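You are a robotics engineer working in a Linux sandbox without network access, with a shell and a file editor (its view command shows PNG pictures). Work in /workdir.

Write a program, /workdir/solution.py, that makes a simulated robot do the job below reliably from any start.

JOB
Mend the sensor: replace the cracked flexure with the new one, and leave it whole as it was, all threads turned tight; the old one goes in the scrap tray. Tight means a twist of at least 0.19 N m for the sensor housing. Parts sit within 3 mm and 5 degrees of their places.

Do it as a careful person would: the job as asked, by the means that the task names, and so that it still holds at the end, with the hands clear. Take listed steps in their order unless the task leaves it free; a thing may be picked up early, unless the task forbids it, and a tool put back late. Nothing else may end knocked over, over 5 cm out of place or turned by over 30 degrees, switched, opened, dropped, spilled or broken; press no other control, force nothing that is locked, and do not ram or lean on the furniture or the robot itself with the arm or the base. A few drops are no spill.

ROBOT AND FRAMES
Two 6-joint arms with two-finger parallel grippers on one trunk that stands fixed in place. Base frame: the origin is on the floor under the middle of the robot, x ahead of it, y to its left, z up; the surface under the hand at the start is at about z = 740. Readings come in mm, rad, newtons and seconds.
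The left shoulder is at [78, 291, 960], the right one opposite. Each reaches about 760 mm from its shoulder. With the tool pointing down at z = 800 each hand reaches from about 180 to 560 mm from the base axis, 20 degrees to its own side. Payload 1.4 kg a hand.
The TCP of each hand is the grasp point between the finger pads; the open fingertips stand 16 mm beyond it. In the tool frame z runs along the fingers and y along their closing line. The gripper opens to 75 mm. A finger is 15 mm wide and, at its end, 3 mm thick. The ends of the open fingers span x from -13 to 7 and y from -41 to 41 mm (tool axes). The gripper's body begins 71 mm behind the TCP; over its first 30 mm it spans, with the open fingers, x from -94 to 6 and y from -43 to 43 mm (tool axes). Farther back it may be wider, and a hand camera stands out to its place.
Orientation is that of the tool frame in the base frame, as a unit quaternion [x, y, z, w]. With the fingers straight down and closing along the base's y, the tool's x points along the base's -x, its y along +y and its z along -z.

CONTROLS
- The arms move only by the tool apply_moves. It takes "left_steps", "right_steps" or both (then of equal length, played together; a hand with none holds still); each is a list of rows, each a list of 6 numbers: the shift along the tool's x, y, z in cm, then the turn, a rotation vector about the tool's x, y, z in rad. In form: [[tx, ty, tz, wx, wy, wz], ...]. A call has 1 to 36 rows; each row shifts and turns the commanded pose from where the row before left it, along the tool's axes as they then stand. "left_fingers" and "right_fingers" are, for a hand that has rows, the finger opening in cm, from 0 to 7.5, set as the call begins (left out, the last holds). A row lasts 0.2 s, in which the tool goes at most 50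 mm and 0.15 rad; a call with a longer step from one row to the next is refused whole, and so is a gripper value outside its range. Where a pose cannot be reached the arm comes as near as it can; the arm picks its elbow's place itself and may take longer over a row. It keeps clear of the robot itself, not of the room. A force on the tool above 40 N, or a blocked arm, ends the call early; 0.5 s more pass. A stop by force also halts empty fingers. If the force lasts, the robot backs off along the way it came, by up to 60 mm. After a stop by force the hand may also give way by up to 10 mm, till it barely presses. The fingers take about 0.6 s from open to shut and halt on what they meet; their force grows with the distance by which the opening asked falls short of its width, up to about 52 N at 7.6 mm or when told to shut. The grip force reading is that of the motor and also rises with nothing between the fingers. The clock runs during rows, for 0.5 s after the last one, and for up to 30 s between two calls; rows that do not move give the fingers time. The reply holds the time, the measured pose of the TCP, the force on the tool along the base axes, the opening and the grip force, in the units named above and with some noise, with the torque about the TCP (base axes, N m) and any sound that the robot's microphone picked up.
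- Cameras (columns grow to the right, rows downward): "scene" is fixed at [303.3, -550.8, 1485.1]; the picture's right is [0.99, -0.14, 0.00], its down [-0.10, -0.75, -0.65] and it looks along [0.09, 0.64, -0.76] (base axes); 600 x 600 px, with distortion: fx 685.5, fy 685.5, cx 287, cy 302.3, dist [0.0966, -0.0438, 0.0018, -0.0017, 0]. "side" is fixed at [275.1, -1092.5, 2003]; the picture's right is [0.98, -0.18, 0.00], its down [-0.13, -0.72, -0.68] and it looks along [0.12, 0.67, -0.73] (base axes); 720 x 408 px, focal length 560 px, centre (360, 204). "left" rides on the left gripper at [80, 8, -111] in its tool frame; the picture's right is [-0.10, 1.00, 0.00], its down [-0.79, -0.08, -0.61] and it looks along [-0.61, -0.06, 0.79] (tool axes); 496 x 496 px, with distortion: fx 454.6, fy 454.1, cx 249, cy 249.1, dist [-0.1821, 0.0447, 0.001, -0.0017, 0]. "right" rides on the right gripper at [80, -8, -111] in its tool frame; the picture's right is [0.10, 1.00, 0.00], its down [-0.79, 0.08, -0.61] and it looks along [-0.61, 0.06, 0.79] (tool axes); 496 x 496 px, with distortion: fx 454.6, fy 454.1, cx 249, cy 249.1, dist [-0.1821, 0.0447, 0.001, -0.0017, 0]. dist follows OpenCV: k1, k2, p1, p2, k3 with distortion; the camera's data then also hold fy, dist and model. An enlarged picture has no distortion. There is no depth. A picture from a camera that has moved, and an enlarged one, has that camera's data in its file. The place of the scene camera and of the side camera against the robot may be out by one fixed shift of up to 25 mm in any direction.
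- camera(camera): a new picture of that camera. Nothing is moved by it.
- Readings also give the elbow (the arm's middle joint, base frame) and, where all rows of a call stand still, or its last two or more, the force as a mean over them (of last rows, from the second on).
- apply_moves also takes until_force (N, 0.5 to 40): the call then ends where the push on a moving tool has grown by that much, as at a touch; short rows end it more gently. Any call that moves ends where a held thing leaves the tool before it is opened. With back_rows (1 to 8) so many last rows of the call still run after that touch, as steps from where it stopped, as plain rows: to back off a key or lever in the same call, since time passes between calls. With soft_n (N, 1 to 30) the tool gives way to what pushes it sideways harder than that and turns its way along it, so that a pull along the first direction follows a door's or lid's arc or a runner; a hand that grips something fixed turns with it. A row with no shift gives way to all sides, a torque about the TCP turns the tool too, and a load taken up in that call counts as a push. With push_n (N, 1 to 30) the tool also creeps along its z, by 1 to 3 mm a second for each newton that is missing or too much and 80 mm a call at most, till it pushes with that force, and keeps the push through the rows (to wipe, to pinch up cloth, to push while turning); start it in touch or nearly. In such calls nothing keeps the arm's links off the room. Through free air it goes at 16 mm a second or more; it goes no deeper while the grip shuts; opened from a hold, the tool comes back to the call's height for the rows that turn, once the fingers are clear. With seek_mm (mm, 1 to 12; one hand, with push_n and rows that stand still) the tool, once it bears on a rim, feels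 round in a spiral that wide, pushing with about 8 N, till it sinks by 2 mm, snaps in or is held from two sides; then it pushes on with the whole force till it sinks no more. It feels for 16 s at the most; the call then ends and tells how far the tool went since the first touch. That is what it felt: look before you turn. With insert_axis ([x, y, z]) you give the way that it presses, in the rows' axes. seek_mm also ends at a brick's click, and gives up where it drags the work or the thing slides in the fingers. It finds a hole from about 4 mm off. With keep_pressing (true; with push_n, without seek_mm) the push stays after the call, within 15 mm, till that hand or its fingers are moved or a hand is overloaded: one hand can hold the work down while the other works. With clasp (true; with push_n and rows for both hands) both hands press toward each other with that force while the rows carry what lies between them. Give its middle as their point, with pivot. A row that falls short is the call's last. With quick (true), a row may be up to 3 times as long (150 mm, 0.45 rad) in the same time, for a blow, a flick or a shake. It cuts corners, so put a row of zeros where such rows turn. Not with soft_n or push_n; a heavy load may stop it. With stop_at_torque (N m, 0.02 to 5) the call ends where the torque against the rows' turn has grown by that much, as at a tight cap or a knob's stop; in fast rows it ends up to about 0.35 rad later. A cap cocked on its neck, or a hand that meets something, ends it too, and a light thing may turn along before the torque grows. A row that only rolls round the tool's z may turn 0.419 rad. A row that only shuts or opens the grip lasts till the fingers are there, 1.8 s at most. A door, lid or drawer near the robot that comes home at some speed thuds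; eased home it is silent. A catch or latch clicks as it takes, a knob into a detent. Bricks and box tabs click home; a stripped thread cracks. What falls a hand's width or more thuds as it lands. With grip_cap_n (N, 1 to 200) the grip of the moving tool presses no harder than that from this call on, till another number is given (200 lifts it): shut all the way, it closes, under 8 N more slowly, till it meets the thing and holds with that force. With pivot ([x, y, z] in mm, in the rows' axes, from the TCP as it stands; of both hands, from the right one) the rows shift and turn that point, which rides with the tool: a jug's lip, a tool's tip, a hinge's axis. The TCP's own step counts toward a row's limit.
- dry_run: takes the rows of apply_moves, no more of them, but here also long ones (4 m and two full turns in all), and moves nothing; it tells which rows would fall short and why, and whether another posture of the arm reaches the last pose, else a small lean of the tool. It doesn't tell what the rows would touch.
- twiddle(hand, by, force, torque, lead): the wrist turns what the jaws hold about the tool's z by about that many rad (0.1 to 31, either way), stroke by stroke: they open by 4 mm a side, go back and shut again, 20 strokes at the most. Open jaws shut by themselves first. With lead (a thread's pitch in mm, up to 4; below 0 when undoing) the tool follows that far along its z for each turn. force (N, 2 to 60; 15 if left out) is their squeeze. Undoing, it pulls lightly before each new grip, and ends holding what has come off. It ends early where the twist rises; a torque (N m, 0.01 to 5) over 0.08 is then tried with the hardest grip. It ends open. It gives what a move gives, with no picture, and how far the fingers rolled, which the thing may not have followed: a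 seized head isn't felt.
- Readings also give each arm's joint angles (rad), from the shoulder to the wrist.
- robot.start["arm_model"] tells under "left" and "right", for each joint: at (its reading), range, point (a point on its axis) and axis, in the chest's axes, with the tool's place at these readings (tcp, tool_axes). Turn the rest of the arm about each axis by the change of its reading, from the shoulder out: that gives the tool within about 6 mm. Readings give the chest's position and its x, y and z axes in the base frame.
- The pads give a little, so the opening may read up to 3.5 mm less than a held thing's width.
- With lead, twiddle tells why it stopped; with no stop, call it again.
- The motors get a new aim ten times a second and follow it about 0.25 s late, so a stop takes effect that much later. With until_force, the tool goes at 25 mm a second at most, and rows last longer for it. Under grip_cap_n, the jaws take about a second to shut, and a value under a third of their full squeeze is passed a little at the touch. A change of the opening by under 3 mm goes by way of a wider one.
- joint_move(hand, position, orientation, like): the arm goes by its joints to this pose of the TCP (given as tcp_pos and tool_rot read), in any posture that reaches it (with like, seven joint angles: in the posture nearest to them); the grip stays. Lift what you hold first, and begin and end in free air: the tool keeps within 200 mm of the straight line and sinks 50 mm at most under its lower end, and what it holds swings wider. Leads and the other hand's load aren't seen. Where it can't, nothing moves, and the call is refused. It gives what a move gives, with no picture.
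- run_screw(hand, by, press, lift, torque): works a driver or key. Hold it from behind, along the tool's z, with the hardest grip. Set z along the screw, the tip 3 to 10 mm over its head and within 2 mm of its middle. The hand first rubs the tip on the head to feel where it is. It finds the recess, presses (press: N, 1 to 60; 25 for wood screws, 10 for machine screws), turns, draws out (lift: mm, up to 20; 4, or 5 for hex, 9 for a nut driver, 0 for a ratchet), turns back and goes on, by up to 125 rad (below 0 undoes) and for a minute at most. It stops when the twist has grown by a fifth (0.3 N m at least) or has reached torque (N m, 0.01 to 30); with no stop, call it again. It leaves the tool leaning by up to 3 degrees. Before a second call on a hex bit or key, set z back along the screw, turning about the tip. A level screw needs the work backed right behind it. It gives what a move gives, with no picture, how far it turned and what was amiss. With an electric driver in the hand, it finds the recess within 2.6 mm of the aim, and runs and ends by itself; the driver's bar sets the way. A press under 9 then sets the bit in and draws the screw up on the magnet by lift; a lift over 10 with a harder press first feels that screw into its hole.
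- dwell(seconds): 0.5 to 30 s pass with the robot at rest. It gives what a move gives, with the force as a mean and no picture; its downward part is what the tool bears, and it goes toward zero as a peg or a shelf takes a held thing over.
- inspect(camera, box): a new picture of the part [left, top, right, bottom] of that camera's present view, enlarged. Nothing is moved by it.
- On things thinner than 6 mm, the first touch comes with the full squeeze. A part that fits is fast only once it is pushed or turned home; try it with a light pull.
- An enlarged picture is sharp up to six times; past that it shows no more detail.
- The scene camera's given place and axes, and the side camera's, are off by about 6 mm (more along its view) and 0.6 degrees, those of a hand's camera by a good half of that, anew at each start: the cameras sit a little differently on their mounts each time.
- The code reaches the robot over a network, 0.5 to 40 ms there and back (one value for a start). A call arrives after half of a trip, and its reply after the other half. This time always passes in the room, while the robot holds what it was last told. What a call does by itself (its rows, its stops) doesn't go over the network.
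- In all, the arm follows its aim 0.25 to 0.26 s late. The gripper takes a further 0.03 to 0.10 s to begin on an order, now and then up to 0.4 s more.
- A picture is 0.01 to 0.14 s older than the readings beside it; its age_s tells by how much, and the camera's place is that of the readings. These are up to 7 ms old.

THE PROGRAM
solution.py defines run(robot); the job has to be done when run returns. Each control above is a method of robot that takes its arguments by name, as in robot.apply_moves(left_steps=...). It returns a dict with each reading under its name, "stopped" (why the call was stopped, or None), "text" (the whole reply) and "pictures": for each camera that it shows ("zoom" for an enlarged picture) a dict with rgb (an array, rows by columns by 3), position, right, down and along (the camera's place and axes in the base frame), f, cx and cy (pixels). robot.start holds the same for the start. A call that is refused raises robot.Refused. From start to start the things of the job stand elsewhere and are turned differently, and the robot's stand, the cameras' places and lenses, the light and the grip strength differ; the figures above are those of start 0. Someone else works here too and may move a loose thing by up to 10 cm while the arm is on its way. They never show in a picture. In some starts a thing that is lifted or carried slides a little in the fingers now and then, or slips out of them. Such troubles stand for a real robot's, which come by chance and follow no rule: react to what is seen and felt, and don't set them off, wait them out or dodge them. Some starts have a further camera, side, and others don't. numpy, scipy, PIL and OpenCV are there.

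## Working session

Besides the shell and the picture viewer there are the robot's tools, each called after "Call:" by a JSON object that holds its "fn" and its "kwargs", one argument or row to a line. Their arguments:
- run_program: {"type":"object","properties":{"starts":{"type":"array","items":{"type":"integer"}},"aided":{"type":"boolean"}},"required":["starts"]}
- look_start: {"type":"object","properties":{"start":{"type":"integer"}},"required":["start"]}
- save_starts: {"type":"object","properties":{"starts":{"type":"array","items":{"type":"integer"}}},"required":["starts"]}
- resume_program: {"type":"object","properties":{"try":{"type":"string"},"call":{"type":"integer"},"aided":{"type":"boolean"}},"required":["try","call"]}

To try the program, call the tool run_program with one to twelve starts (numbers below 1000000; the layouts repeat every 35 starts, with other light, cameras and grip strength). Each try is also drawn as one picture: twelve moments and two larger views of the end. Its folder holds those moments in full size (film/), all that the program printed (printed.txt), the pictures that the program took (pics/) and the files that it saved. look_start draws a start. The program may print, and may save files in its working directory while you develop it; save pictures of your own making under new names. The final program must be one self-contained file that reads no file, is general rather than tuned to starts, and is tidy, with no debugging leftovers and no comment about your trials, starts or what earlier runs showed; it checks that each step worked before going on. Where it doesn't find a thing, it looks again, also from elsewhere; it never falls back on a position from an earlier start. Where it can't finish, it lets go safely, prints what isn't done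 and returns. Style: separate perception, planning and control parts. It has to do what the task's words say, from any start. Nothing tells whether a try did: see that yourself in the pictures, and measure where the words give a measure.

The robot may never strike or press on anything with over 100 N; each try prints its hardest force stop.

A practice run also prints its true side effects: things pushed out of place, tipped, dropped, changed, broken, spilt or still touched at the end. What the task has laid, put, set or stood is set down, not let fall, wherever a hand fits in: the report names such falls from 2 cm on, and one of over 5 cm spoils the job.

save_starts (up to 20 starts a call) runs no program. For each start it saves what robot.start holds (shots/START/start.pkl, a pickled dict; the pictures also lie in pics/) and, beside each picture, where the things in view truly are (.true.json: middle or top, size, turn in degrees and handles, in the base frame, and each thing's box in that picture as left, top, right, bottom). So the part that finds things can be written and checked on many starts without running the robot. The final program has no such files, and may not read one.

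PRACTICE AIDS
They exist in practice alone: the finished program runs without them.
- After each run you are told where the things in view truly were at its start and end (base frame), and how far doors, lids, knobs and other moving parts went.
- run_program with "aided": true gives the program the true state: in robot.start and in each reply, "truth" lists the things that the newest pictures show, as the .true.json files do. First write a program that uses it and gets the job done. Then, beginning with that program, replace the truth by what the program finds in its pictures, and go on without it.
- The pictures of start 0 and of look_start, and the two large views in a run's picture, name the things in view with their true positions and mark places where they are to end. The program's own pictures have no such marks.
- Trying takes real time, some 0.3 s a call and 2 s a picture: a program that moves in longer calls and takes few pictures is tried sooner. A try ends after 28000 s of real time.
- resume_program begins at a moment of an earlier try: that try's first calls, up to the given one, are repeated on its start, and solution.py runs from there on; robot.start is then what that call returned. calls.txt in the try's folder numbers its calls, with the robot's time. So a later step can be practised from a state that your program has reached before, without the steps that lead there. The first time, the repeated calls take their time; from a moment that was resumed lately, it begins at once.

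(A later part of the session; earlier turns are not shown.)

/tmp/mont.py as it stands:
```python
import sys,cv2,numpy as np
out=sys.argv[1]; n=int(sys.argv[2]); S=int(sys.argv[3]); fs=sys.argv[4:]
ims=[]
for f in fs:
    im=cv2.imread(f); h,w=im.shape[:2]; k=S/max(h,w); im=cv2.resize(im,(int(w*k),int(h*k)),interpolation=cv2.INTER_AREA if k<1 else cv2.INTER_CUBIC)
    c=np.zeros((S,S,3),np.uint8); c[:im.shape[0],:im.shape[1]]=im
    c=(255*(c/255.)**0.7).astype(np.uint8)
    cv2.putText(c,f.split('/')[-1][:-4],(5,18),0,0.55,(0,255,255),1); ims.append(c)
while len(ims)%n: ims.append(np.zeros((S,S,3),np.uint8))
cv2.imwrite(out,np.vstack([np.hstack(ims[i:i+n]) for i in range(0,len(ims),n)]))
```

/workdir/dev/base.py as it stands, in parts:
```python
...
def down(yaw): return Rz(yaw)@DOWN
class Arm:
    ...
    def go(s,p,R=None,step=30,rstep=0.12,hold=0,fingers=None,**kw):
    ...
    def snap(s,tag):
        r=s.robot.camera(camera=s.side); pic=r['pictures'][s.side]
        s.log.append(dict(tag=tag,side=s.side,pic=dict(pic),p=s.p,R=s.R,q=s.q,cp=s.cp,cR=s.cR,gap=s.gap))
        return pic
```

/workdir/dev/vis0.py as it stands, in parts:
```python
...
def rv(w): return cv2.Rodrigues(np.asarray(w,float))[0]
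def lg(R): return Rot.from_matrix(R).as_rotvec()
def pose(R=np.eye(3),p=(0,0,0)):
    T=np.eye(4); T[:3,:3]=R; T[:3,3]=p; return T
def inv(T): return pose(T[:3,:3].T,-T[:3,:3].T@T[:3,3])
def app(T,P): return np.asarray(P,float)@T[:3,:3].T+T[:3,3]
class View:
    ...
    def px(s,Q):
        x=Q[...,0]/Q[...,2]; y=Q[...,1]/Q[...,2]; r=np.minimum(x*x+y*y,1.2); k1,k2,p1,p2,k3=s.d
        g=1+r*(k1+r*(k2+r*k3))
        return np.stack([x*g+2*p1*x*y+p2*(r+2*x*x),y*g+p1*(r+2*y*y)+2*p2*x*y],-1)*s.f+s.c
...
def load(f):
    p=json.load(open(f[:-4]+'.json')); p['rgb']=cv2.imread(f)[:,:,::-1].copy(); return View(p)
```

View /tmp/m.png

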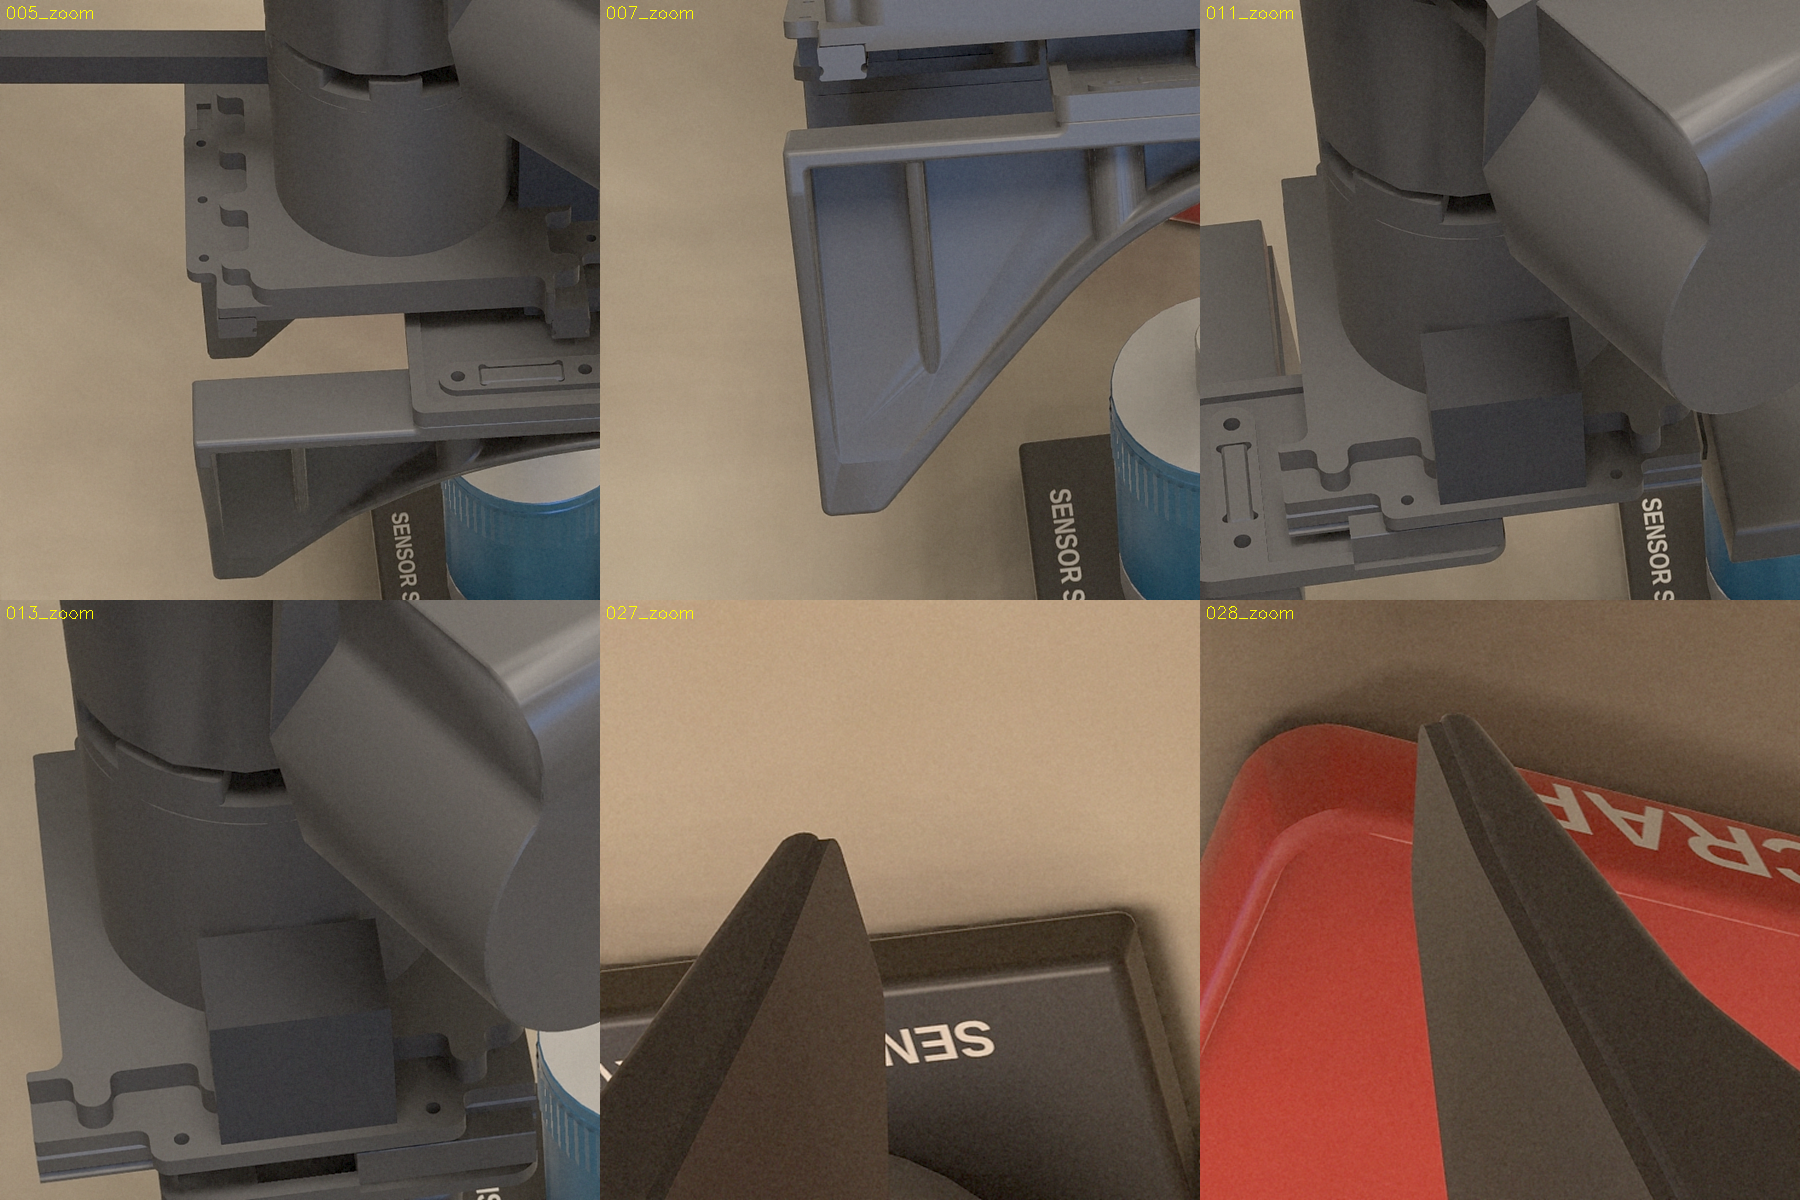

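```bash
cd /workdir; cat >> dev/vis0.py <<'EOF'

UP=np.array([0,0,1.])
def unit(v): return v/np.maximum(np.linalg.norm(v,axis=-1,keepdims=True),1e-12)
def slab(o,d,lo,hi):
    d=np.where(np.abs(d)<1e-9,1e-9,d); a=(lo-o)/d; b=(hi-o)/d
    return np.minimum(a,b),np.maximum(a,b)
class Box:
    def __init__(s,lo,hi,bevel=0.): s.lo=np.array(lo,float); s.hi=np.array(hi,float); s.bevel=bevel
    def entry(s,eye,d,grow=0.):
        a,b=slab(eye,d,s.lo-grow,s.hi+grow); a=a.max(1); return np.where(a<b.min(1),a,np.inf)
    def outline(s,eye,step=2.5):
        out=[]; lo=s.lo+s.bevel; hi=s.hi-s.bevel
        for k in (0,1):
            for sg,at in ((-1,lo[k]),(1,hi[k])):
                t=np.arange(s.lo[1-k]+2,s.hi[1-k]-1.99,step); P=np.zeros((len(t),3)); P[:,1-k]=t; P[:,k]=at
                n=np.zeros(3); n[k]=sg; near=(eye[k]-at)*sg>0
                P[:,2]=lo[2] if near else hi[2]
                N=unit(np.cross(np.eye(3)[1-k],P-eye)); N*=np.sign(N@n)[:,None]
                out.append((P+s.bevel*N,N))
        return np.vstack([o[0] for o in out]),np.vstack([o[1] for o in out])
class Cyl:
    def __init__(s,r,z0,z1,xy=(0,0),bevel=0.): s.r=r; s.z0=z0; s.z1=z1; s.xy=np.array(xy,float); s.bevel=bevel
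    def entry(s,eye,d,grow=0.):
        o=eye[:2]-s.xy; A=np.maximum((d[:,:2]**2).sum(1),1e-12); B=d[:,:2]@o; D=B*B-A*(o@o-(s.r+grow)**2); q=np.sqrt(np.maximum(D,0))
        a,b=slab(eye[2],d[:,2],s.z0-grow,s.z1+grow); a=np.maximum(a,(-B-q)/A); b=np.minimum(b,(-B+q)/A)
        return np.where((D>0)&(a<b),a,np.inf)
    def rim(s,eye,z,n=None):
        n=n or int(np.clip(s.r*3,20,90)); a=(np.arange(n)+.5)*2*np.pi/n; U=np.c_[np.cos(a),np.sin(a),0*a]
        P=U*s.r+[*s.xy,z]; N=unit(np.cross(np.cross(UP,U),P-eye)); N*=np.sign((N*U).sum(1))[:,None]
        return P,N,((eye-P)*U).sum(1)>0
    def sides(s,eye,step=2.):
        o=eye[:2]-s.xy; L=np.linalg.norm(o)
        if L<s.r*1.05: return np.zeros((0,3)),np.zeros((0,3))
        z=np.arange(s.z0+1,s.z1-.99,step); a=np.repeat(np.arctan2(o[1],o[0])+np.array([-1,1])*np.arccos(s.r/L),len(z))
        N=np.c_[np.cos(a),np.sin(a),0*a]; return N*s.r+np.c_[np.tile(s.xy,(len(a),1)),np.tile(z,2)],N
def clear(P,eye,solids,behind=False,grow=0.):
    ok=np.ones(len(P),bool)
    for s in solids:
        t=s.entry(eye,P-eye,grow); ok&=np.isinf(t) if behind else t>0.997
    return ok
def sample(img,uv):
    uv=uv.astype(np.float32); return cv2.remap(img,uv[...,0],uv[...,1],cv2.INTER_LINEAR,borderMode=cv2.BORDER_REPLICATE)
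def search(view,uv,n,pol,reach):
    """offset along n of the best edge; pol +1: brighter outside, 0: any"""
    k=int(np.ceil(reach*2))+3; s=np.arange(-k,k+1)*0.5; t=np.c_[-n[:,1],n[:,0]]
    g=uv[:,None]+s[None,:,None]*n[:,None]
    prof=sum(sample(view.img,g+a*t[:,None]) for a in (-1.5,0,1.5))/3
    d=prof[:,2:]-prof[:,:-2]; s=s[1:-1]
    m=np.linalg.norm(d,axis=2)/1.73; lum=d.sum(2)*pol[:,None]
    m=np.where(lum<0,0,m)
    peak=np.zeros_like(m,bool); peak[:,1:-1]=(m[:,1:-1]>=m[:,:-2])&(m[:,1:-1]>m[:,2:])
    i=np.argmax(np.where(peak,m*np.exp(-.5*(s/(0.7*reach))**2),0),1).clip(1,len(s)-2); r=np.arange(len(i))
    a,b,c=m[r,i-1],m[r,i],m[r,i+1]
    return s[i]+0.25*(a-c)/np.minimum(a-2*b+c,-1e-9),b*peak[r,i]
def project(view,T,P,N):
    Q=app(T,P); uv=view.px(Q); M=N@T[:3,:3].T
    tang=unit(np.cross(M,Q)); t=unit(view.px(Q+0.1*tang)-uv); n=np.c_[t[:,1],-t[:,0]]
    n*=np.sign(((view.px(Q+0.1*M)-uv)*n).sum(1))[:,None]
    return Q,uv,n
def fit(view,model,T0,sig=(10,10,10,.1,.1,.1),reaches=(12,8,5,3,2,1.5),about=(0,0,0),mask=None,T=None):
    """T: object->camera"""
    T=T0.copy() if T is None else T.copy(); about=np.array(about,float); W=np.diag(1/np.array(sig,float)**2)
    for reach in reaches:
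        P,N,pol=model(inv(T)[:3,3]); Q,uv,n=project(view,T,P,N)
        ok=(uv>3).all(1)&(uv<[view.w-4,view.h-4]).all(1)&(Q[:,2]>10)
        if mask is not None: ok&=mask(Q)
        P,N,pol,uv,n=P[ok],N[ok],pol[ok],uv[ok],n[ok]
        off,st=search(view,uv,n,pol,reach); tgt=uv+off[:,None]*n; w0=np.clip((st-0.004)/0.016,0,1)
        for it in range(4):
            Q=app(T,P); u0=view.px(Q); res=((tgt-u0)*n).sum(1)
            G=np.stack([((view.px(Q+0.01*T[:3,k])-u0)*n).sum(1)/0.01 for k in range(3)],1)
            J=np.c_[G,np.cross(P-about,G)]
            c=max(reach*(0.5 if it<2 else 0.3),0.5); w=w0/(1+(res/c)**2)**2/c**2
            D=inv(T0)@T; x=np.r_[app(D,about)-about,lg(D[:3,:3])]
            H=J.T@(J*w[:,None])+W; dx=np.linalg.solve(H,J.T@(w*res)-W@x); R=rv(dx[3:]); T=T@pose(R,dx[:3]+about-R@about)
    res=((tgt-view.px(app(T,P)))*n).sum(1); good=(np.abs(res)<0.8)&(w0>0.2)
    return dict(T=T,frac=good.mean(),n=good.sum(),rms=np.sqrt((res[good]**2).mean()),P=P,tgt=tgt,nrm=n,good=good,res=res,cov=np.linalg.inv(H),N=N)
def draw(view,f,k=2,img=None):
    im=cv2.resize((255*(view.rgb[:,:,::-1]/255.)**0.7).astype(np.uint8),None,fx=k,fy=k,interpolation=cv2.INTER_CUBIC) if img is None else img
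    for (u,v),g in zip(view.px(app(f['T'],f['P'])),f['good']): cv2.circle(im,(int(((u+.5)*k-.5)*16),int(((v+.5)*k-.5)*16)),14,(0,255,0) if g else (0,0,255),-1,cv2.LINE_AA,4)
    return im
def join(parts):
    return np.vstack([p[0] for p in parts]),np.vstack([p[1] for p in parts]),np.concatenate([np.full(len(p[0]),p[2],float) for p in parts])
def base_model(a=50,h=12,bev=1.,tw=12,tl=74,th=4,tb=.5,hr=29,hz=82,housing=True):
    plate=Box((-a,-a,0),(a,a,h),bev); tabs=[Box((-tw,a-5,0),(tw,tl,th),tb),Box((-tw,-tl,0),(tw,-a+5,th),tb)]
    hs=Cyl(hr,12,hz); sty=[Cyl(9,82,100),Cyl(4,100,127)]
    def model(eye):
        parts=[]; S=[plate]+tabs
        for s in S:
            P,N=s.outline(eye); ok=clear(P,eye,[o for o in S if o is not s]+[hs]+sty,True,1.5); parts.append((P[ok],N[ok],1))
        if housing:
            P,N,near=hs.rim(eye,hz); ok=clear(P,eye,sty,grow=1); parts.append((P[ok],N[ok],0))
        return join(parts)
    return model
def finger_mask(gap):
    """points in tool frame -> visible"""
    return None
EOF
cat > /tmp/a.py <<'EOF'
import sys,pickle; sys.path.insert(0,'dev')
from vis0 import *
np.set_printoptions(precision=2,suppress=True)
log=pickle.load(open('runs/003_start0/log.pkl','rb'))
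B=pose(p=(375,40,740)); ims=[]
for e in log:
    v=View(e['pic']); T0=inv(v.T)@B
    f=fit(v,base_model(),T0,reaches=(30,20,12,8,5,3,2,1.5),about=(0,0,40))
    C=B@inv(f['T']); Tt=pose(e['R'],e['p']); X=inv(Tt)@v.T; Tr=C@inv(X)
    print(e['tag'],round(f['frac'],2),f['n'],round(f['rms'],2),'dp',Tr[:3,3]-e['p'],'dR',np.degrees(lg(Tr[:3,:3]@e['R'].T)),'tool',np.degrees(lg(e['R'].T@Tr[:3,:3])),e['q'])
    ims.append(draw(v,f,1.3))
cv2.imwrite('/tmp/m.png',np.vstack([np.hstack([i[:340] for i in ims[:3]]),np.hstack([i[:340] for i in ims[3:6]])]))
EOF
python3 /tmp/a.py
```

```text
0 0.86 192 0.33 dp [-2.03  5.29  1.38] dR [-0.03  1.73 -2.17] tool [0.03 1.71 2.18] [0.63 0.71 0.   1.19 1.25 1.57 0.62]
-0.6 0.88 166 0.27 dp [0.22 5.83 0.42] dR [ 0.15  1.25 -1.95] tool [0.59 1.12 1.95] [0.68 0.75 0.   1.11 1.28 1.57 0.08]
-1.2 0.94 167 0.22 dp [ 3.71  4.88 -0.44] dR [ 0.47  1.13 -1.93] tool [0.88 0.84 1.93] [ 0.74  0.73  0.    1.15  1.26  1.57 -0.46]
0.5 0.9 181 0.33 dp [-3.89  3.54  1.69] dR [-0.33  1.66 -1.93] tool [-0.51  1.62  1.93] [0.59 0.64 0.   1.3  1.2  1.57 1.09]
back 0.8 168 0.25 dp [-1.28  5.88  1.22] dR [-0.14  1.47 -1.93] tool [0.13 1.47 1.93] [0.62 0.7  0.   1.19 1.25 1.57 0.63]
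shut 0.85 190 0.34 dp [-1.86  5.56  1.88] dR [-0.06  1.61 -2.07] tool [0.06 1.61 2.07] [0.64 0.71 0.   1.19 1.24 1.57 0.64]
50 0.77 177 0.31 dp [-1.18  5.97  0.79] dR [-0.07  1.93 -2.17] tool [0.06 1.93 2.17] [0.64 0.7  0.   1.2  1.24 1.57 0.64]
```

View /tmp/m.png

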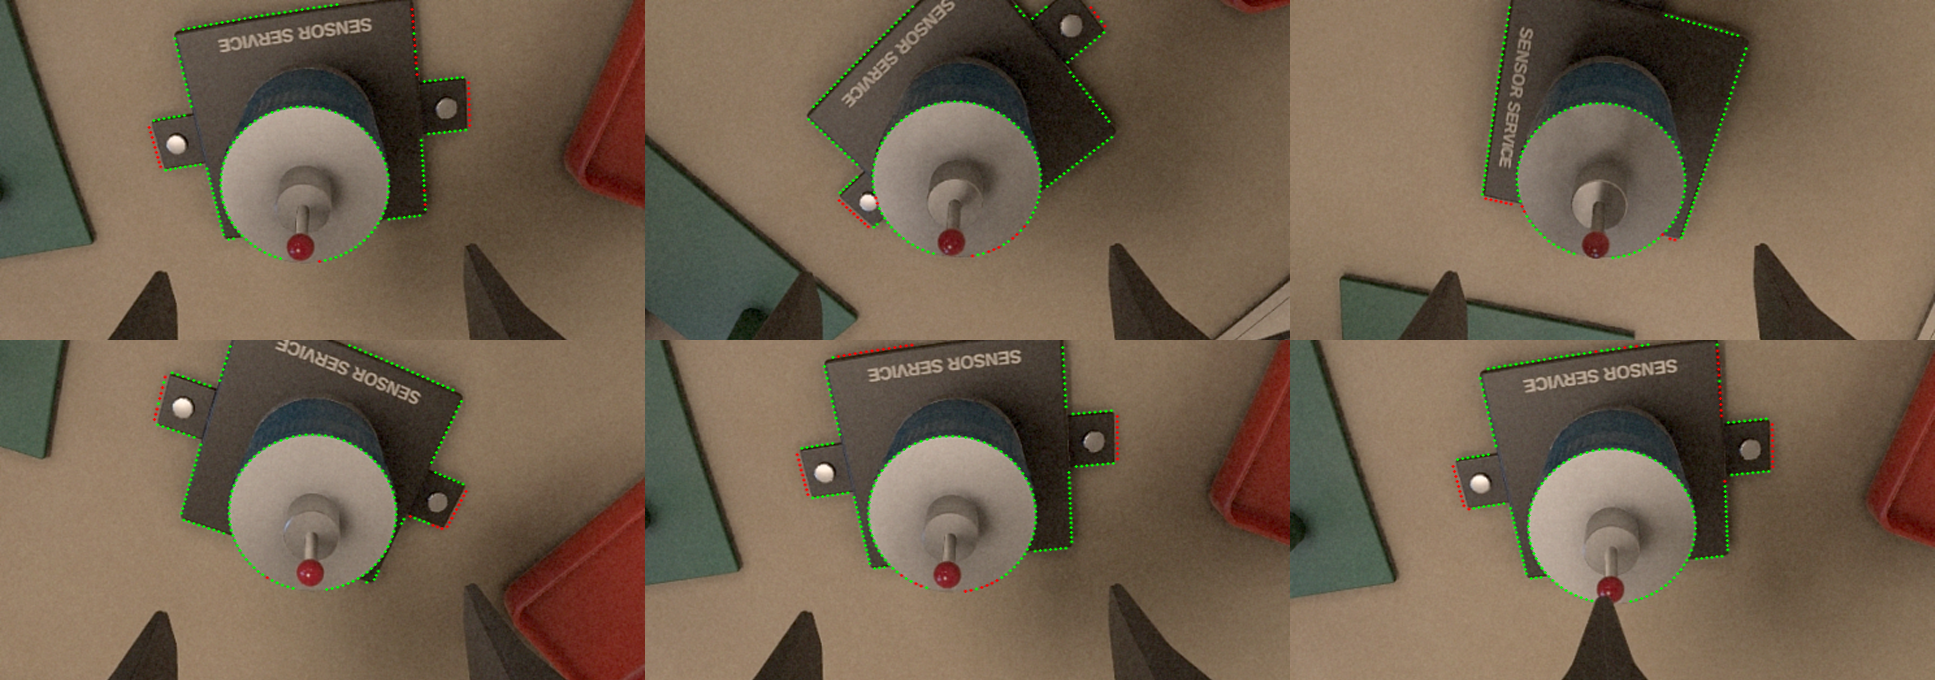

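```bash
cd /workdir; cat > dev/cal_finger.py <<'EOF'
import sys,pickle; sys.path.insert(0,'dev')
from vis0 import *
from scipy.optimize import least_squares
np.set_printoptions(precision=2,suppress=True,linewidth=150)
data=[]; mounts={}
def add(key,pic,p,R,gap):
    v=View(pic); X=inv(pose(R,p))@v.T
    mounts.setdefault(key,[]).append(X); data.append((key,v,gap))
for e in pickle.load(open('runs/004_start0/log.pkl','rb')):
    if e['tag'].startswith('gap'): add((0,'left'),e['pic'],e['p'],e['R'],e['gap'])
for e in pickle.load(open('runs/003_start0/log.pkl','rb'))[-2:]: add((0,'left'),e['pic'],e['p'],e['R'],e['gap'])
for s in range(20):
    st=pickle.load(open(f'shots/{s}/start.pkl','rb'))
    for h in('left','right'): add((s,h),st['pictures'][h],st[h+'_tcp_pos'],Rot.from_quat(st[h+'_tool_rot']).as_matrix(),st[h+'_finger_gap'])
NOM={}
for h in('left','right'):
    Xs=[X for k in mounts if k[1]==h for X in mounts[k]]
    NOM[h]=pose(Rot.from_matrix([X[:3,:3] for X in Xs]).mean().as_matrix(),np.mean([X[:3,3] for X in Xs],0)); print(h,NOM[h][:3,3],lg(NOM[h][:3,:3]).round(4).tolist())
v=data[0][1]; X=NOM['left']
def tri(obs):
    def r(x): return np.concatenate([v.px(app(inv(X),[x[0],x[3]+sg*(g/2+x[1]),x[2]]))-uv for sg,g,uv in obs])
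    return least_squares(r,[0,0,0,0]).x
print(tri([(-1,75,(128,208.5)),(1,75,(357,190)),(-1,50,(165,206)),(1,50,(319,193))]))
print(tri([(-1,75,(137,235)),(1,75,(355.5,217))  ,(1,50,(319,220)),(-1,50,(170,233))]))
print(tri([(1,75,(402,234)),(-1,0,(218,248)),(1,0,(265,247))]))
EOF
python3 dev/cal_finger.py; python3 /tmp/mont.py /tmp/m.png 3 620 runs/004_start0/pics/0{17,19,26}_left.png
```

```text
left [  80.24    7.89 -110.49] [-0.4965, -0.5478, 1.601]
right [  80.46   -7.92 -111.21] [-0.5334, -0.484, 1.4156]
[ 3.62  0.21 15.44 -2.06]
[-10.3    1.34  20.    -2.47]
[  5.56   6.39 -12.71  -1.36]
```

View /tmp/m.png

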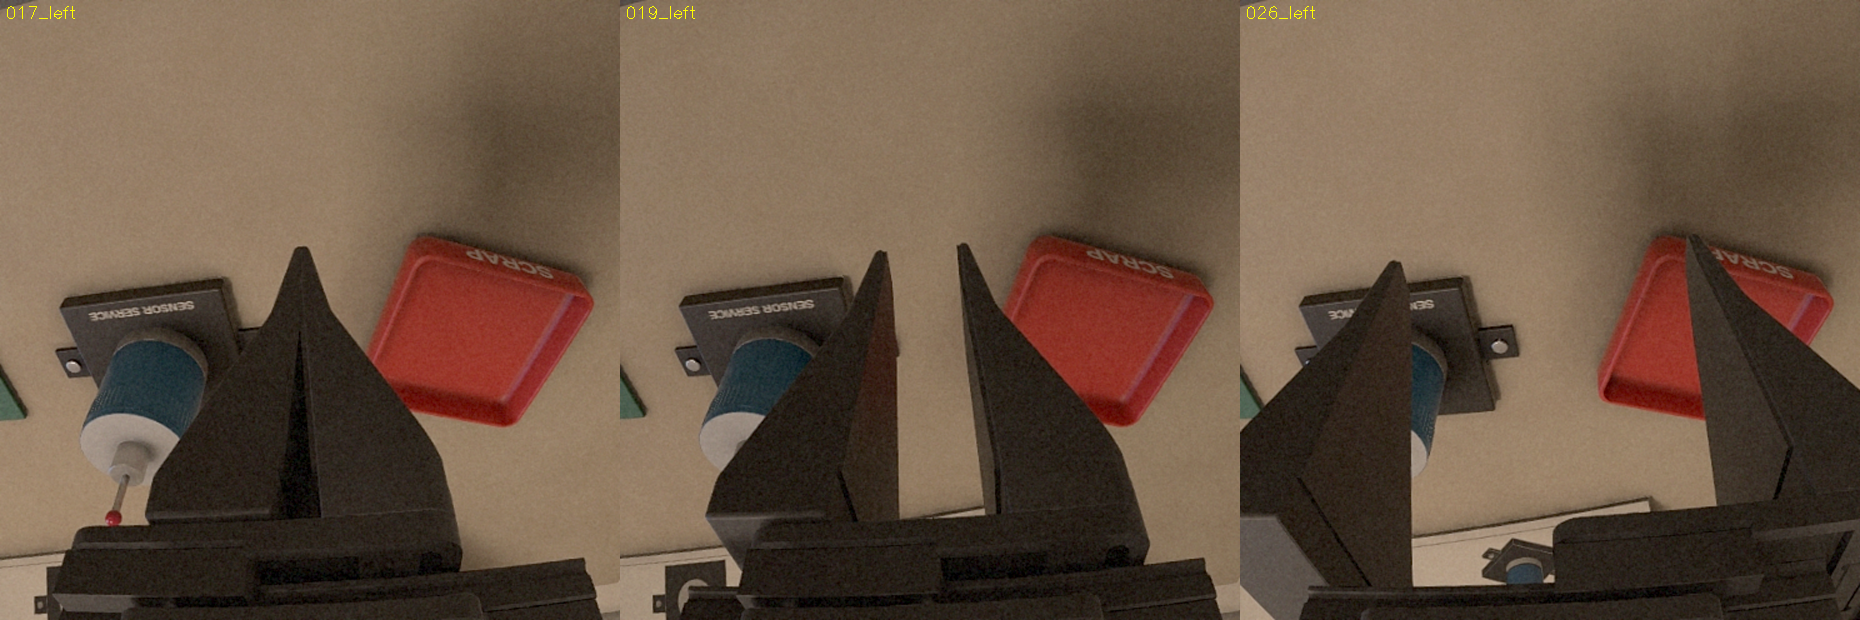

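```bash
cd /workdir; sed -i '/^v=data\[0\]/,$d' dev/cal_finger.py; cat >> dev/cal_finger.py <<'EOF'
from scipy.sparse import lil_matrix
V0=np.array([[5,0,16],[-6,0,16],[-40,0,-30],[5,3,15.5],[5.5,6.5,-12],[6,24,-45]],float)
LINES=[(0,1,.15,.85,5,(0,-1,0)),(1,2,.06,.9,16,(0,-1,0)),(3,4,.1,.8,12,(0,1,0)),(4,5,.15,.85,12,(0,1,0)),(0,3,.3,.7,3,(0,0,1))]
def pts(V,gap,eye=None):
    P=[];N=[]
    for sg in(-1,1):
        W=(V+[0,gap/2,0])*[1,sg,1]
        for a,b,t0,t1,n,o in LINES:
            p=W[a]+np.linspace(t0,t1,n)[:,None]*(W[b]-W[a]); P.append(p)
            if eye is not None:
                m=unit(np.cross(W[b]-W[a],p-eye)); N.append(m*np.sign(m@(np.array(o)*[1,sg,1]))[:,None])
    return (np.vstack(P),np.vstack(N)) if eye is not None else np.vstack(P)
def fmodel(V,gap):
    def m(eye):
        P,N=pts(V,gap,eye); return P,N,np.ones(len(P))
    return m
keys=list(mounts); V=V0.copy(); cam={k:np.zeros(6) for k in keys}
def X_of(k,c): return pose(NOM[k[1]][:3,:3]@rv(c[3:]),NOM[k[1]][:3,3]+c[:3])
for rnd,reach in enumerate((0,6,4,3,2,1.5)):
    obs=[]
    if rnd in (0,2,3):
      for k,v,g in data:
        if g<70: continue
        T0=inv(NOM[k[1]])
        best=max((fit(v,fmodel(V,g),T0,sig=(4,4,4,.006,.006,.006),about=NOM[k[1]][:3,3],reaches=(12,8,5,3),T=T0@pose(p=d)) for d in [(0,0,0),(0,4,0),(0,-4,0),(4,0,3),(-4,0,-3)]),key=lambda f:f['n'])
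        X=inv(best['T']); cam[k]=np.r_[X[:3,3]-NOM[k[1]][:3,3],lg(NOM[k[1]][:3,:3].T@X[:3,:3])]
    if rnd==0: continue
    for k,v,g in data:
        X=X_of(k,cam[k]); P,N=pts(V,g,X[:3,3]); Q,uv,n=project(v,inv(X),P,N); off,st=search(v,uv,n,np.ones(len(P)),reach)
        w=np.clip((st-0.004)/0.016,0,1)
        if g<10: w*=np.abs(P[:,1])>2
        obs.append((k,v,g,uv+off[:,None]*n,n,w*(2 if k==(0,'left') else 1)))
    def res(x):
        Vv=x[:18].reshape(6,3); c=x[18:].reshape(-1,6); r=[]
        for k,v,g,t,n,w in obs:
            e=((t-v.px(app(inv(X_of(k,c[keys.index(k)])),pts(Vv,g))))*n).sum(1)/0.3; cc=reach
            r.append(w*np.sign(e)*cc*np.sqrt(np.log1p((e/cc)**2)))
        r.append((c/[2.5,2.5,2.5,.006,.006,.006]).ravel()); r.append(((Vv-V0)/5).ravel()); r.append((Vv[:3,1]-0)/0.02); r.append((Vv[:2,2]-16)/0.05)
        return np.concatenate(r)
    x=np.r_[V.ravel(),np.concatenate([cam[k] for k in keys])]
    m=len(res(x)); S=lil_matrix((m,len(x))); S[:,:18]=1; npt=len(obs[0][3])
    for i,o in enumerate(obs): j=18+6*keys.index(o[0]); S[i*npt:(i+1)*npt,j:j+6]=1
    for j in range(6*len(keys)): S[len(obs)*npt+j,18+j]=1
    from scipy.optimize._numdiff import approx_derivative,group_columns
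    S=S.tocsr(); gr=group_columns(S)
    sol=least_squares(res,x,jac=lambda x:approx_derivative(res,x,sparsity=(S,gr)).toarray(),x_scale='jac',max_nfev=15); V=sol.x[:18].reshape(6,3)
    for i,k in enumerate(keys): cam[k]=sol.x[18+6*i:24+6*i]
    print(rnd,sol.cost,V.round(2).tolist())
C=np.array([cam[k] for k in keys]); print('mean',C.mean(0),'std',C[:,:3].std(0),np.degrees(C[:,3:].std(0)),'max',np.abs(C[:,:3]).max(0)); print(cam[(0,'left')],cam[(0,'right')])
print(np.linalg.norm(C[:,:3],axis=1))
ims=[]
for k,v,g in data[:5]+data[7:26]:
    f=fit(v,fmodel(V,g),inv(X_of(k,cam[k])),sig=(.01,)*3+(1e-4,)*3,reaches=(2,)); im=draw(v,f,1)[160:440]; cv2.putText(im,f"{k} {f['frac']:.2f} {f['rms']:.2f}",(5,15),0,.5,(0,255,255)); ims.append(im)
cv2.imwrite('/tmp/m.png',np.vstack([np.hstack(ims[i:i+4]) for i in range(0,16,4)]))
EOF
time python3 dev/cal_finger.py
```

```text
left [  80.24    7.89 -110.49] [-0.4965, -0.5478, 1.601]
right [  80.46   -7.92 -111.21] [-0.5334, -0.484, 1.4156]
1 17813.441512740937 [[5.84, 0.06, 15.99], [-6.34, -0.12, 15.97], [-40.7, 0.57, -29.41], [7.31, 1.98, 14.5], [8.0, 6.37, -13.32], [6.39, 18.34, -39.17]]
2 8637.316324340283 [[5.32, 0.04, 16.07], [-7.27, -0.02, 15.9], [-30.61, 0.39, -16.46], [7.35, 1.84, 13.97], [7.93, 6.32, -13.93], [10.28, 6.95, -19.88]]
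3 5954.531189084426 [[5.6, 0.01, 16.11], [-6.31, 0.01, 15.85], [-25.92, 0.12, -10.07], [7.65, 1.86, 14.1], [8.22, 6.27, -13.51], [9.92, 7.8, -21.02]]
4 3942.826158487723 [[5.3, 0.01, 16.07], [-5.9, 0.01, 15.9], [-27.02, 0.02, -11.21], [7.34, 1.87, 14.13], [8.05, 6.18, -13.6], [14.03, 12.66, -42.63]]
5 2821.567737109176 [[5.29, 0.01, 16.03], [-5.91, 0.01, 15.95], [-28.55, 0.03, -13.23], [7.27, 1.88, 14.17], [8.16, 6.09, -13.9], [12.91, 17.79, -52.86]]
mean [-0.19  0.23  1.66  0.    0.    0.  ] std [2.92 2.15 3.41] [0.23 0.39 0.2 ] max [6.82 5.2  8.73]
[-0.76  0.19  0.04  0.02  0.01  0.01] [-3.77  1.96  4.29  0.   -0.   -0.  ]
[ 0.79  6.04  9.22  2.54  1.66  1.24  4.13  2.32  3.42  3.08  7.15  4.76  4.25  1.97  6.8   6.71  5.28  3.98  2.06  3.15  4.24  8.01  4.48  5.33
  5.71  2.78  5.31  9.71  3.09  4.09  3.18 10.72  3.59  3.81  5.26  3.68  6.39  6.39  5.75  7.27]
real	0m46.709s
user	1m0.672s
sys	0m0.471s
```

View /tmp/m.png

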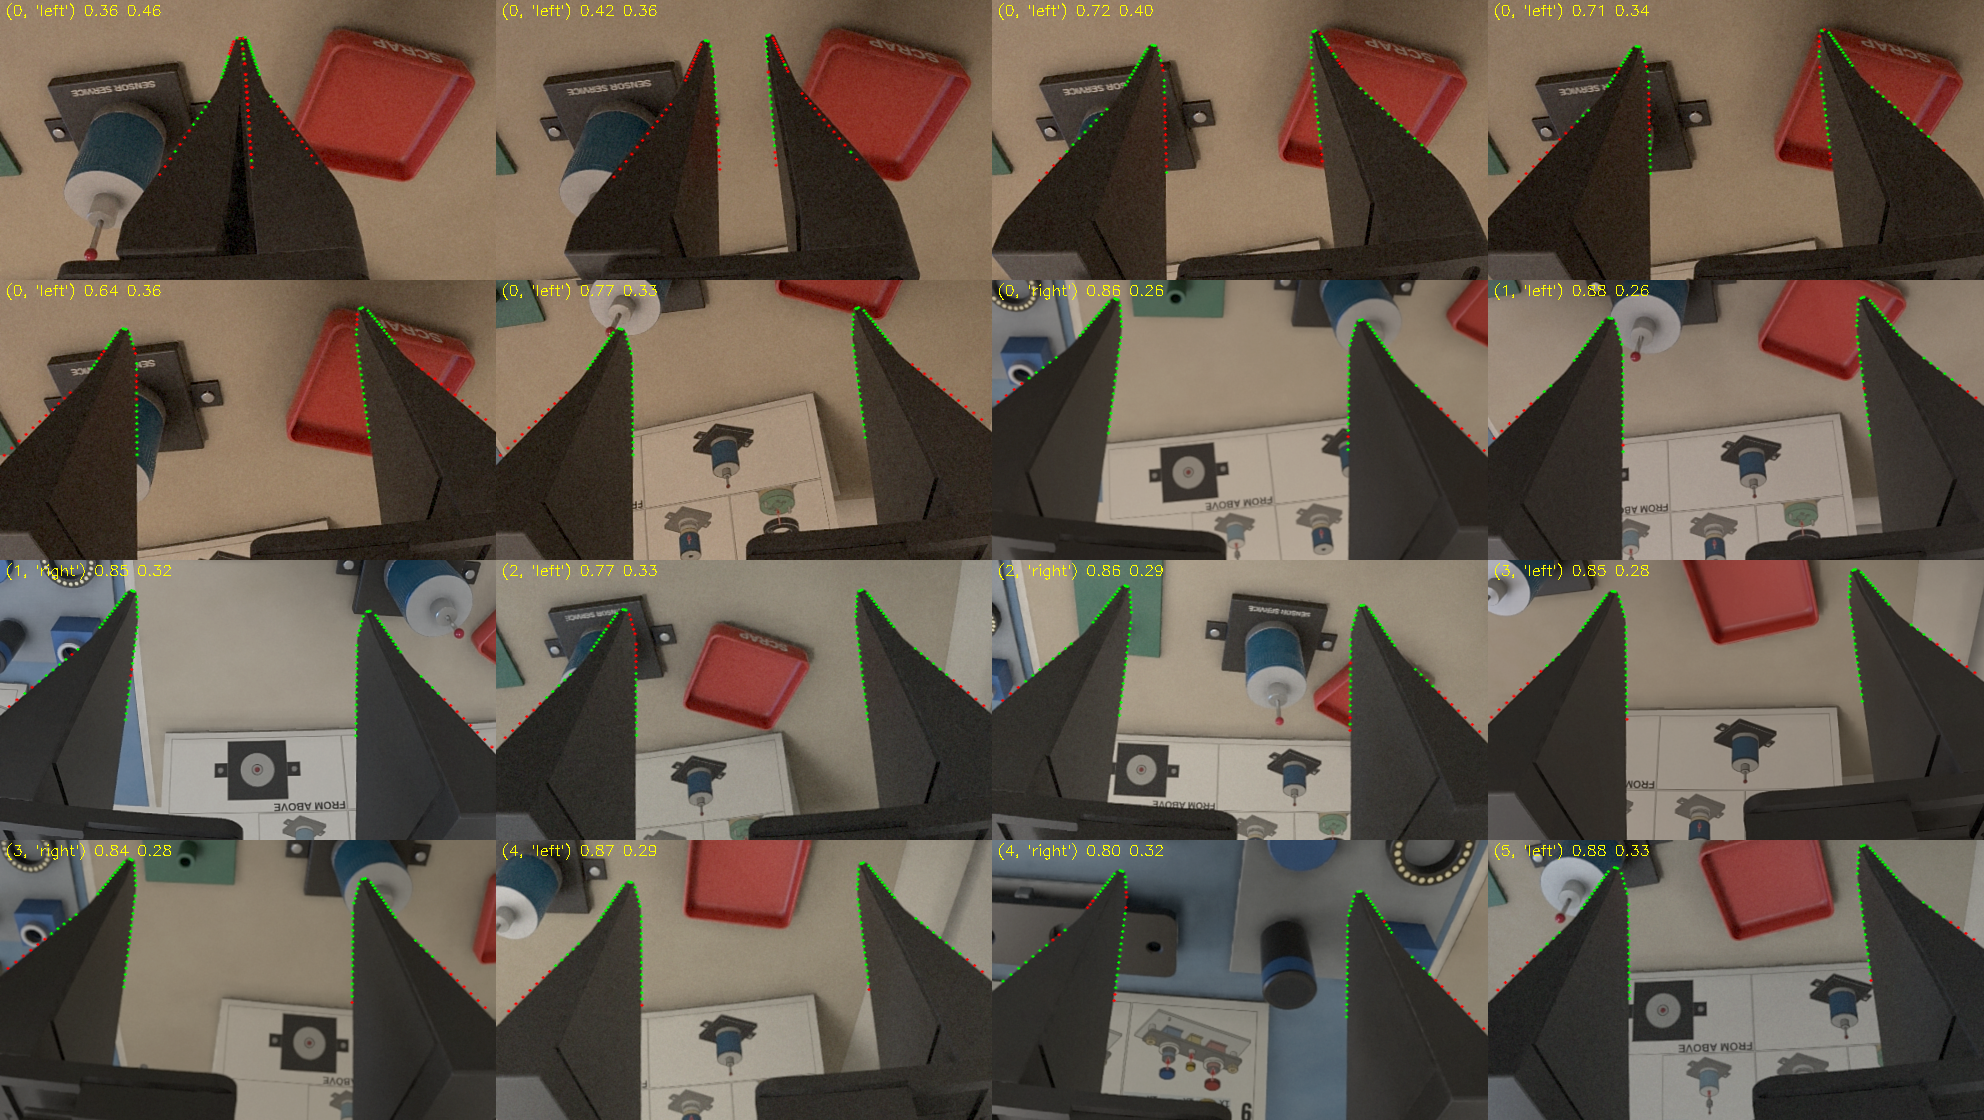

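```bash
cd /workdir; cat > dev/kin0.py <<'EOF'
class Chain:
    def __init__(s,start,side):
        m=start['arm_model'][side]; keep=[i for i,a in enumerate(m['axis']) if np.linalg.norm(a)>0.5]; s.keep=keep
        C=pose(np.array(start['chest axes']).T,start['chest position'])
        s.at=np.array(m['at'])[keep]; s.range=np.array(m['range'])[keep]; s.point=app(C,np.array(m['point'])[keep]); s.axis=unit(np.array(m['axis'])[keep]@C[:3,:3].T)
        s.tool=C@pose(Rot.from_matrix(np.array(m['tool_axes']).T).as_matrix(),m['tcp'])
    def forward(s,q):
        q=np.atleast_2d(q); n=len(q); R=np.tile(np.eye(3),(n,1,1)); t=np.zeros((n,3)); A=[];O=[]
        for k in range(6):
            A.append(R@s.axis[k]); O.append(R@s.point[k]+t)
            R=R@Rot.from_rotvec((q[:,k]-s.at[k])[:,None]*s.axis[k]).as_matrix(); t=O[-1]-R@s.point[k]
        p=R@s.tool[:3,3]+t; A=np.stack(A,1); O=np.stack(O,1)
        return R@s.tool[:3,:3],p,np.concatenate([np.cross(A,p[:,None]-O),A],2).transpose(0,2,1)
    def inverse(s,T):
        T=np.asarray(T).reshape(-1,4,4); d=T[:,:3,3]-s.point[0]; az=np.arctan2(d[:,1],d[:,0])
        yaw=np.arctan2(-T[:,0,1],T[:,1,1]); rel=(yaw-az+np.pi)%(2*np.pi)-np.pi
        q=np.tile([0,.7,1.3,1.1,1.57,0.],(len(T),1)); q[:,0]=az*s.axis[0,2]; q[:,5]=-rel*s.axis[0,2]
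        W=np.array([1,1,1,200,200,200.])
        for i in range(14):
            R,p,J=s.forward(q); e=np.c_[T[:,:3,3]-p,Rot.from_matrix(T[:,:3,:3]@R.transpose(0,2,1)).as_rotvec()]*W; J=J*W[:,None]; Jt=J.transpose(0,2,1)
            dq=np.linalg.solve(Jt@J+30*np.eye(6),Jt@e[...,None])[...,0]; q+=dq/np.maximum(1,np.abs(dq).max(1,keepdims=True)/.4); q[:,2]=np.maximum(q[:,2],.3)
        return q,np.linalg.norm(e,axis=1)
    def margin(s,T):
        q,e=s.inverse(T); lo=s.range[:,0].copy(); lo[2]=.45
        return np.where(e<1,np.minimum(q-lo,s.range[:,1]-q).min(1),-1-e/100)
def grip(p,yaw,pitch=0.): return pose(rv([0,0,yaw])@rv([0,-pitch,0])@np.diag([-1.,1,-1]),p)
EOF
cat > dev/e3.py <<'EOF'
def run(robot):
    log=[]; rng=np.random.default_rng(1)
    S=np.array([t['centre'] for t in robot.start['truth'] if t['name']=='sensor housing'][0]); S[2]=740
    A={h:Arm(robot,h,log) for h in('left','right')}; home={'left':[270,290,970],'right':[270,-290,970]}
    for h,a in A.items():
        a.go(np.r_[a.cp[:2],max(a.cp[2],970)]); a.go(home[h],down(0))
    for h,a in A.items():
        ch=Chain(robot.start,h); sg=1 if h=='left' else -1
        T=grip([S[0]-80,S[1]+(130 if sg>0 else -20),930],sg*-0.3)
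        T=grip([250,S[1]+120,850],0.) if h=='left' else grip([260,S[1]-100,850],0.)
        a.go(np.r_[T[:2,3],950],T[:3,:3]); a.go(T[:3,3])
        for g in (10,40,75):
            a.go(a.cp,fingers=g,hold=3); a.snap('gap')
        a.go(np.r_[a.cp[:2],930])
        n=0
        for k in range(3000):
            T=grip(S+[rng.uniform(-130,50),rng.uniform(-130,130),rng.uniform(160,210)],rng.uniform(-2,2),rng.choice([0,0,.35]))
            e=app(inv(T@pose(rv([-0.5,-0.52,1.5]),[80,0,-111])),S); 
            if abs(e[0]/e[2])>.25 or not -.4<e[1]/e[2]<-.12 or ch.margin(T)[0]<.05: continue
            a.go(T[:3,3],T[:3,:3],hold=1); a.snap('plate'); n+=1
            if n==9: break
        a.go(np.r_[a.cp[:2],a.cp[2]]); a.go(home[h],down(0))
    pickle.dump(dict(log=log,S=S,start={k:v for k,v in robot.start.items() if k!='pictures'}),open('log.pkl','wb'))
EOF
cat dev/vis0.py dev/base.py dev/kin0.py dev/e3.py > solution.py
cat > /tmp/a.py <<'EOF'
exec(open('solution.py').read())
np.set_printoptions(precision=2,suppress=True,linewidth=150)
st=pickle.load(open('shots/0/start.pkl','rb'))
for h in('left','right'):
    ch=Chain(st,h)
    print(h,ch.inverse(grip([375,40,900],0)))
    for S in [(375,40),(375,-10),(425,-10),(475,-10),(375,90),(425,90),(425,140)]:
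        o=[]
        for z,pitch in ((835,0),(895,0),(895,.35)):
            Y=np.radians(np.arange(-180,180,5)); m=ch.margin([grip([*S,z],y,pitch) for y in Y])>0.03
            d=np.flatnonzero(np.diff(np.r_[0,m,0])); o.append([(int(a*5-180),int(b*5-185)) for a,b in d.reshape(-1,2)])
        print(h,S,o)
EOF
python3 /tmp/a.py
```

```text
left (array([[0.63, 0.71, 1.18, 1.25, 1.57, 0.63]]), array([0.]))
left (375, 40) [[(-160, 80)], [(-160, 80)], [(-150, 70)]]
left (375, -10) [[(-165, 75)], [(-165, 75)], [(-155, 65)]]
left (425, -10) [[(-160, -70), (-15, 80)], [(-160, -110), (30, 80)], [(-135, 55)]]
left (475, -10) [[(-155, -130), (55, 80)], [], [(-100, 25)]]
left (375, 90) [[(-155, 85)], [(-155, 85)], [(-145, 75)]]
left (425, 90) [[(-150, 90)], [(-150, 90)], [(-140, 80)]]
left (425, 140) [[(-145, 95)], [(-145, 95)], [(-135, 85)]]
right (array([[0.76, 1.03, 0.61, 1.5 , 1.57, 0.76]]), array([0.]))
right (375, 40) [[(-70, 165)], [(-70, 5), (90, 165)], [(-60, 150)]]
right (375, -10) [[(-75, 160)], [(-75, 160)], [(-70, 155)]]
right (425, -10) [[(-80, 155)], [(-80, -10), (85, 155)], [(-65, 140)]]
right (475, -10) [[(-85, -40), (110, 155)], [(-85, -70), (140, 155)], [(-40, 110)]]
right (375, 90) [[(-65, -20), (120, 170)], [(-65, -50), (150, 170)], [(-30, 130)]]
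right (425, 90) [[(-70, -65), (160, 165)], [], [(15, 80)]]
right (425, 140) [[], [], []]
```

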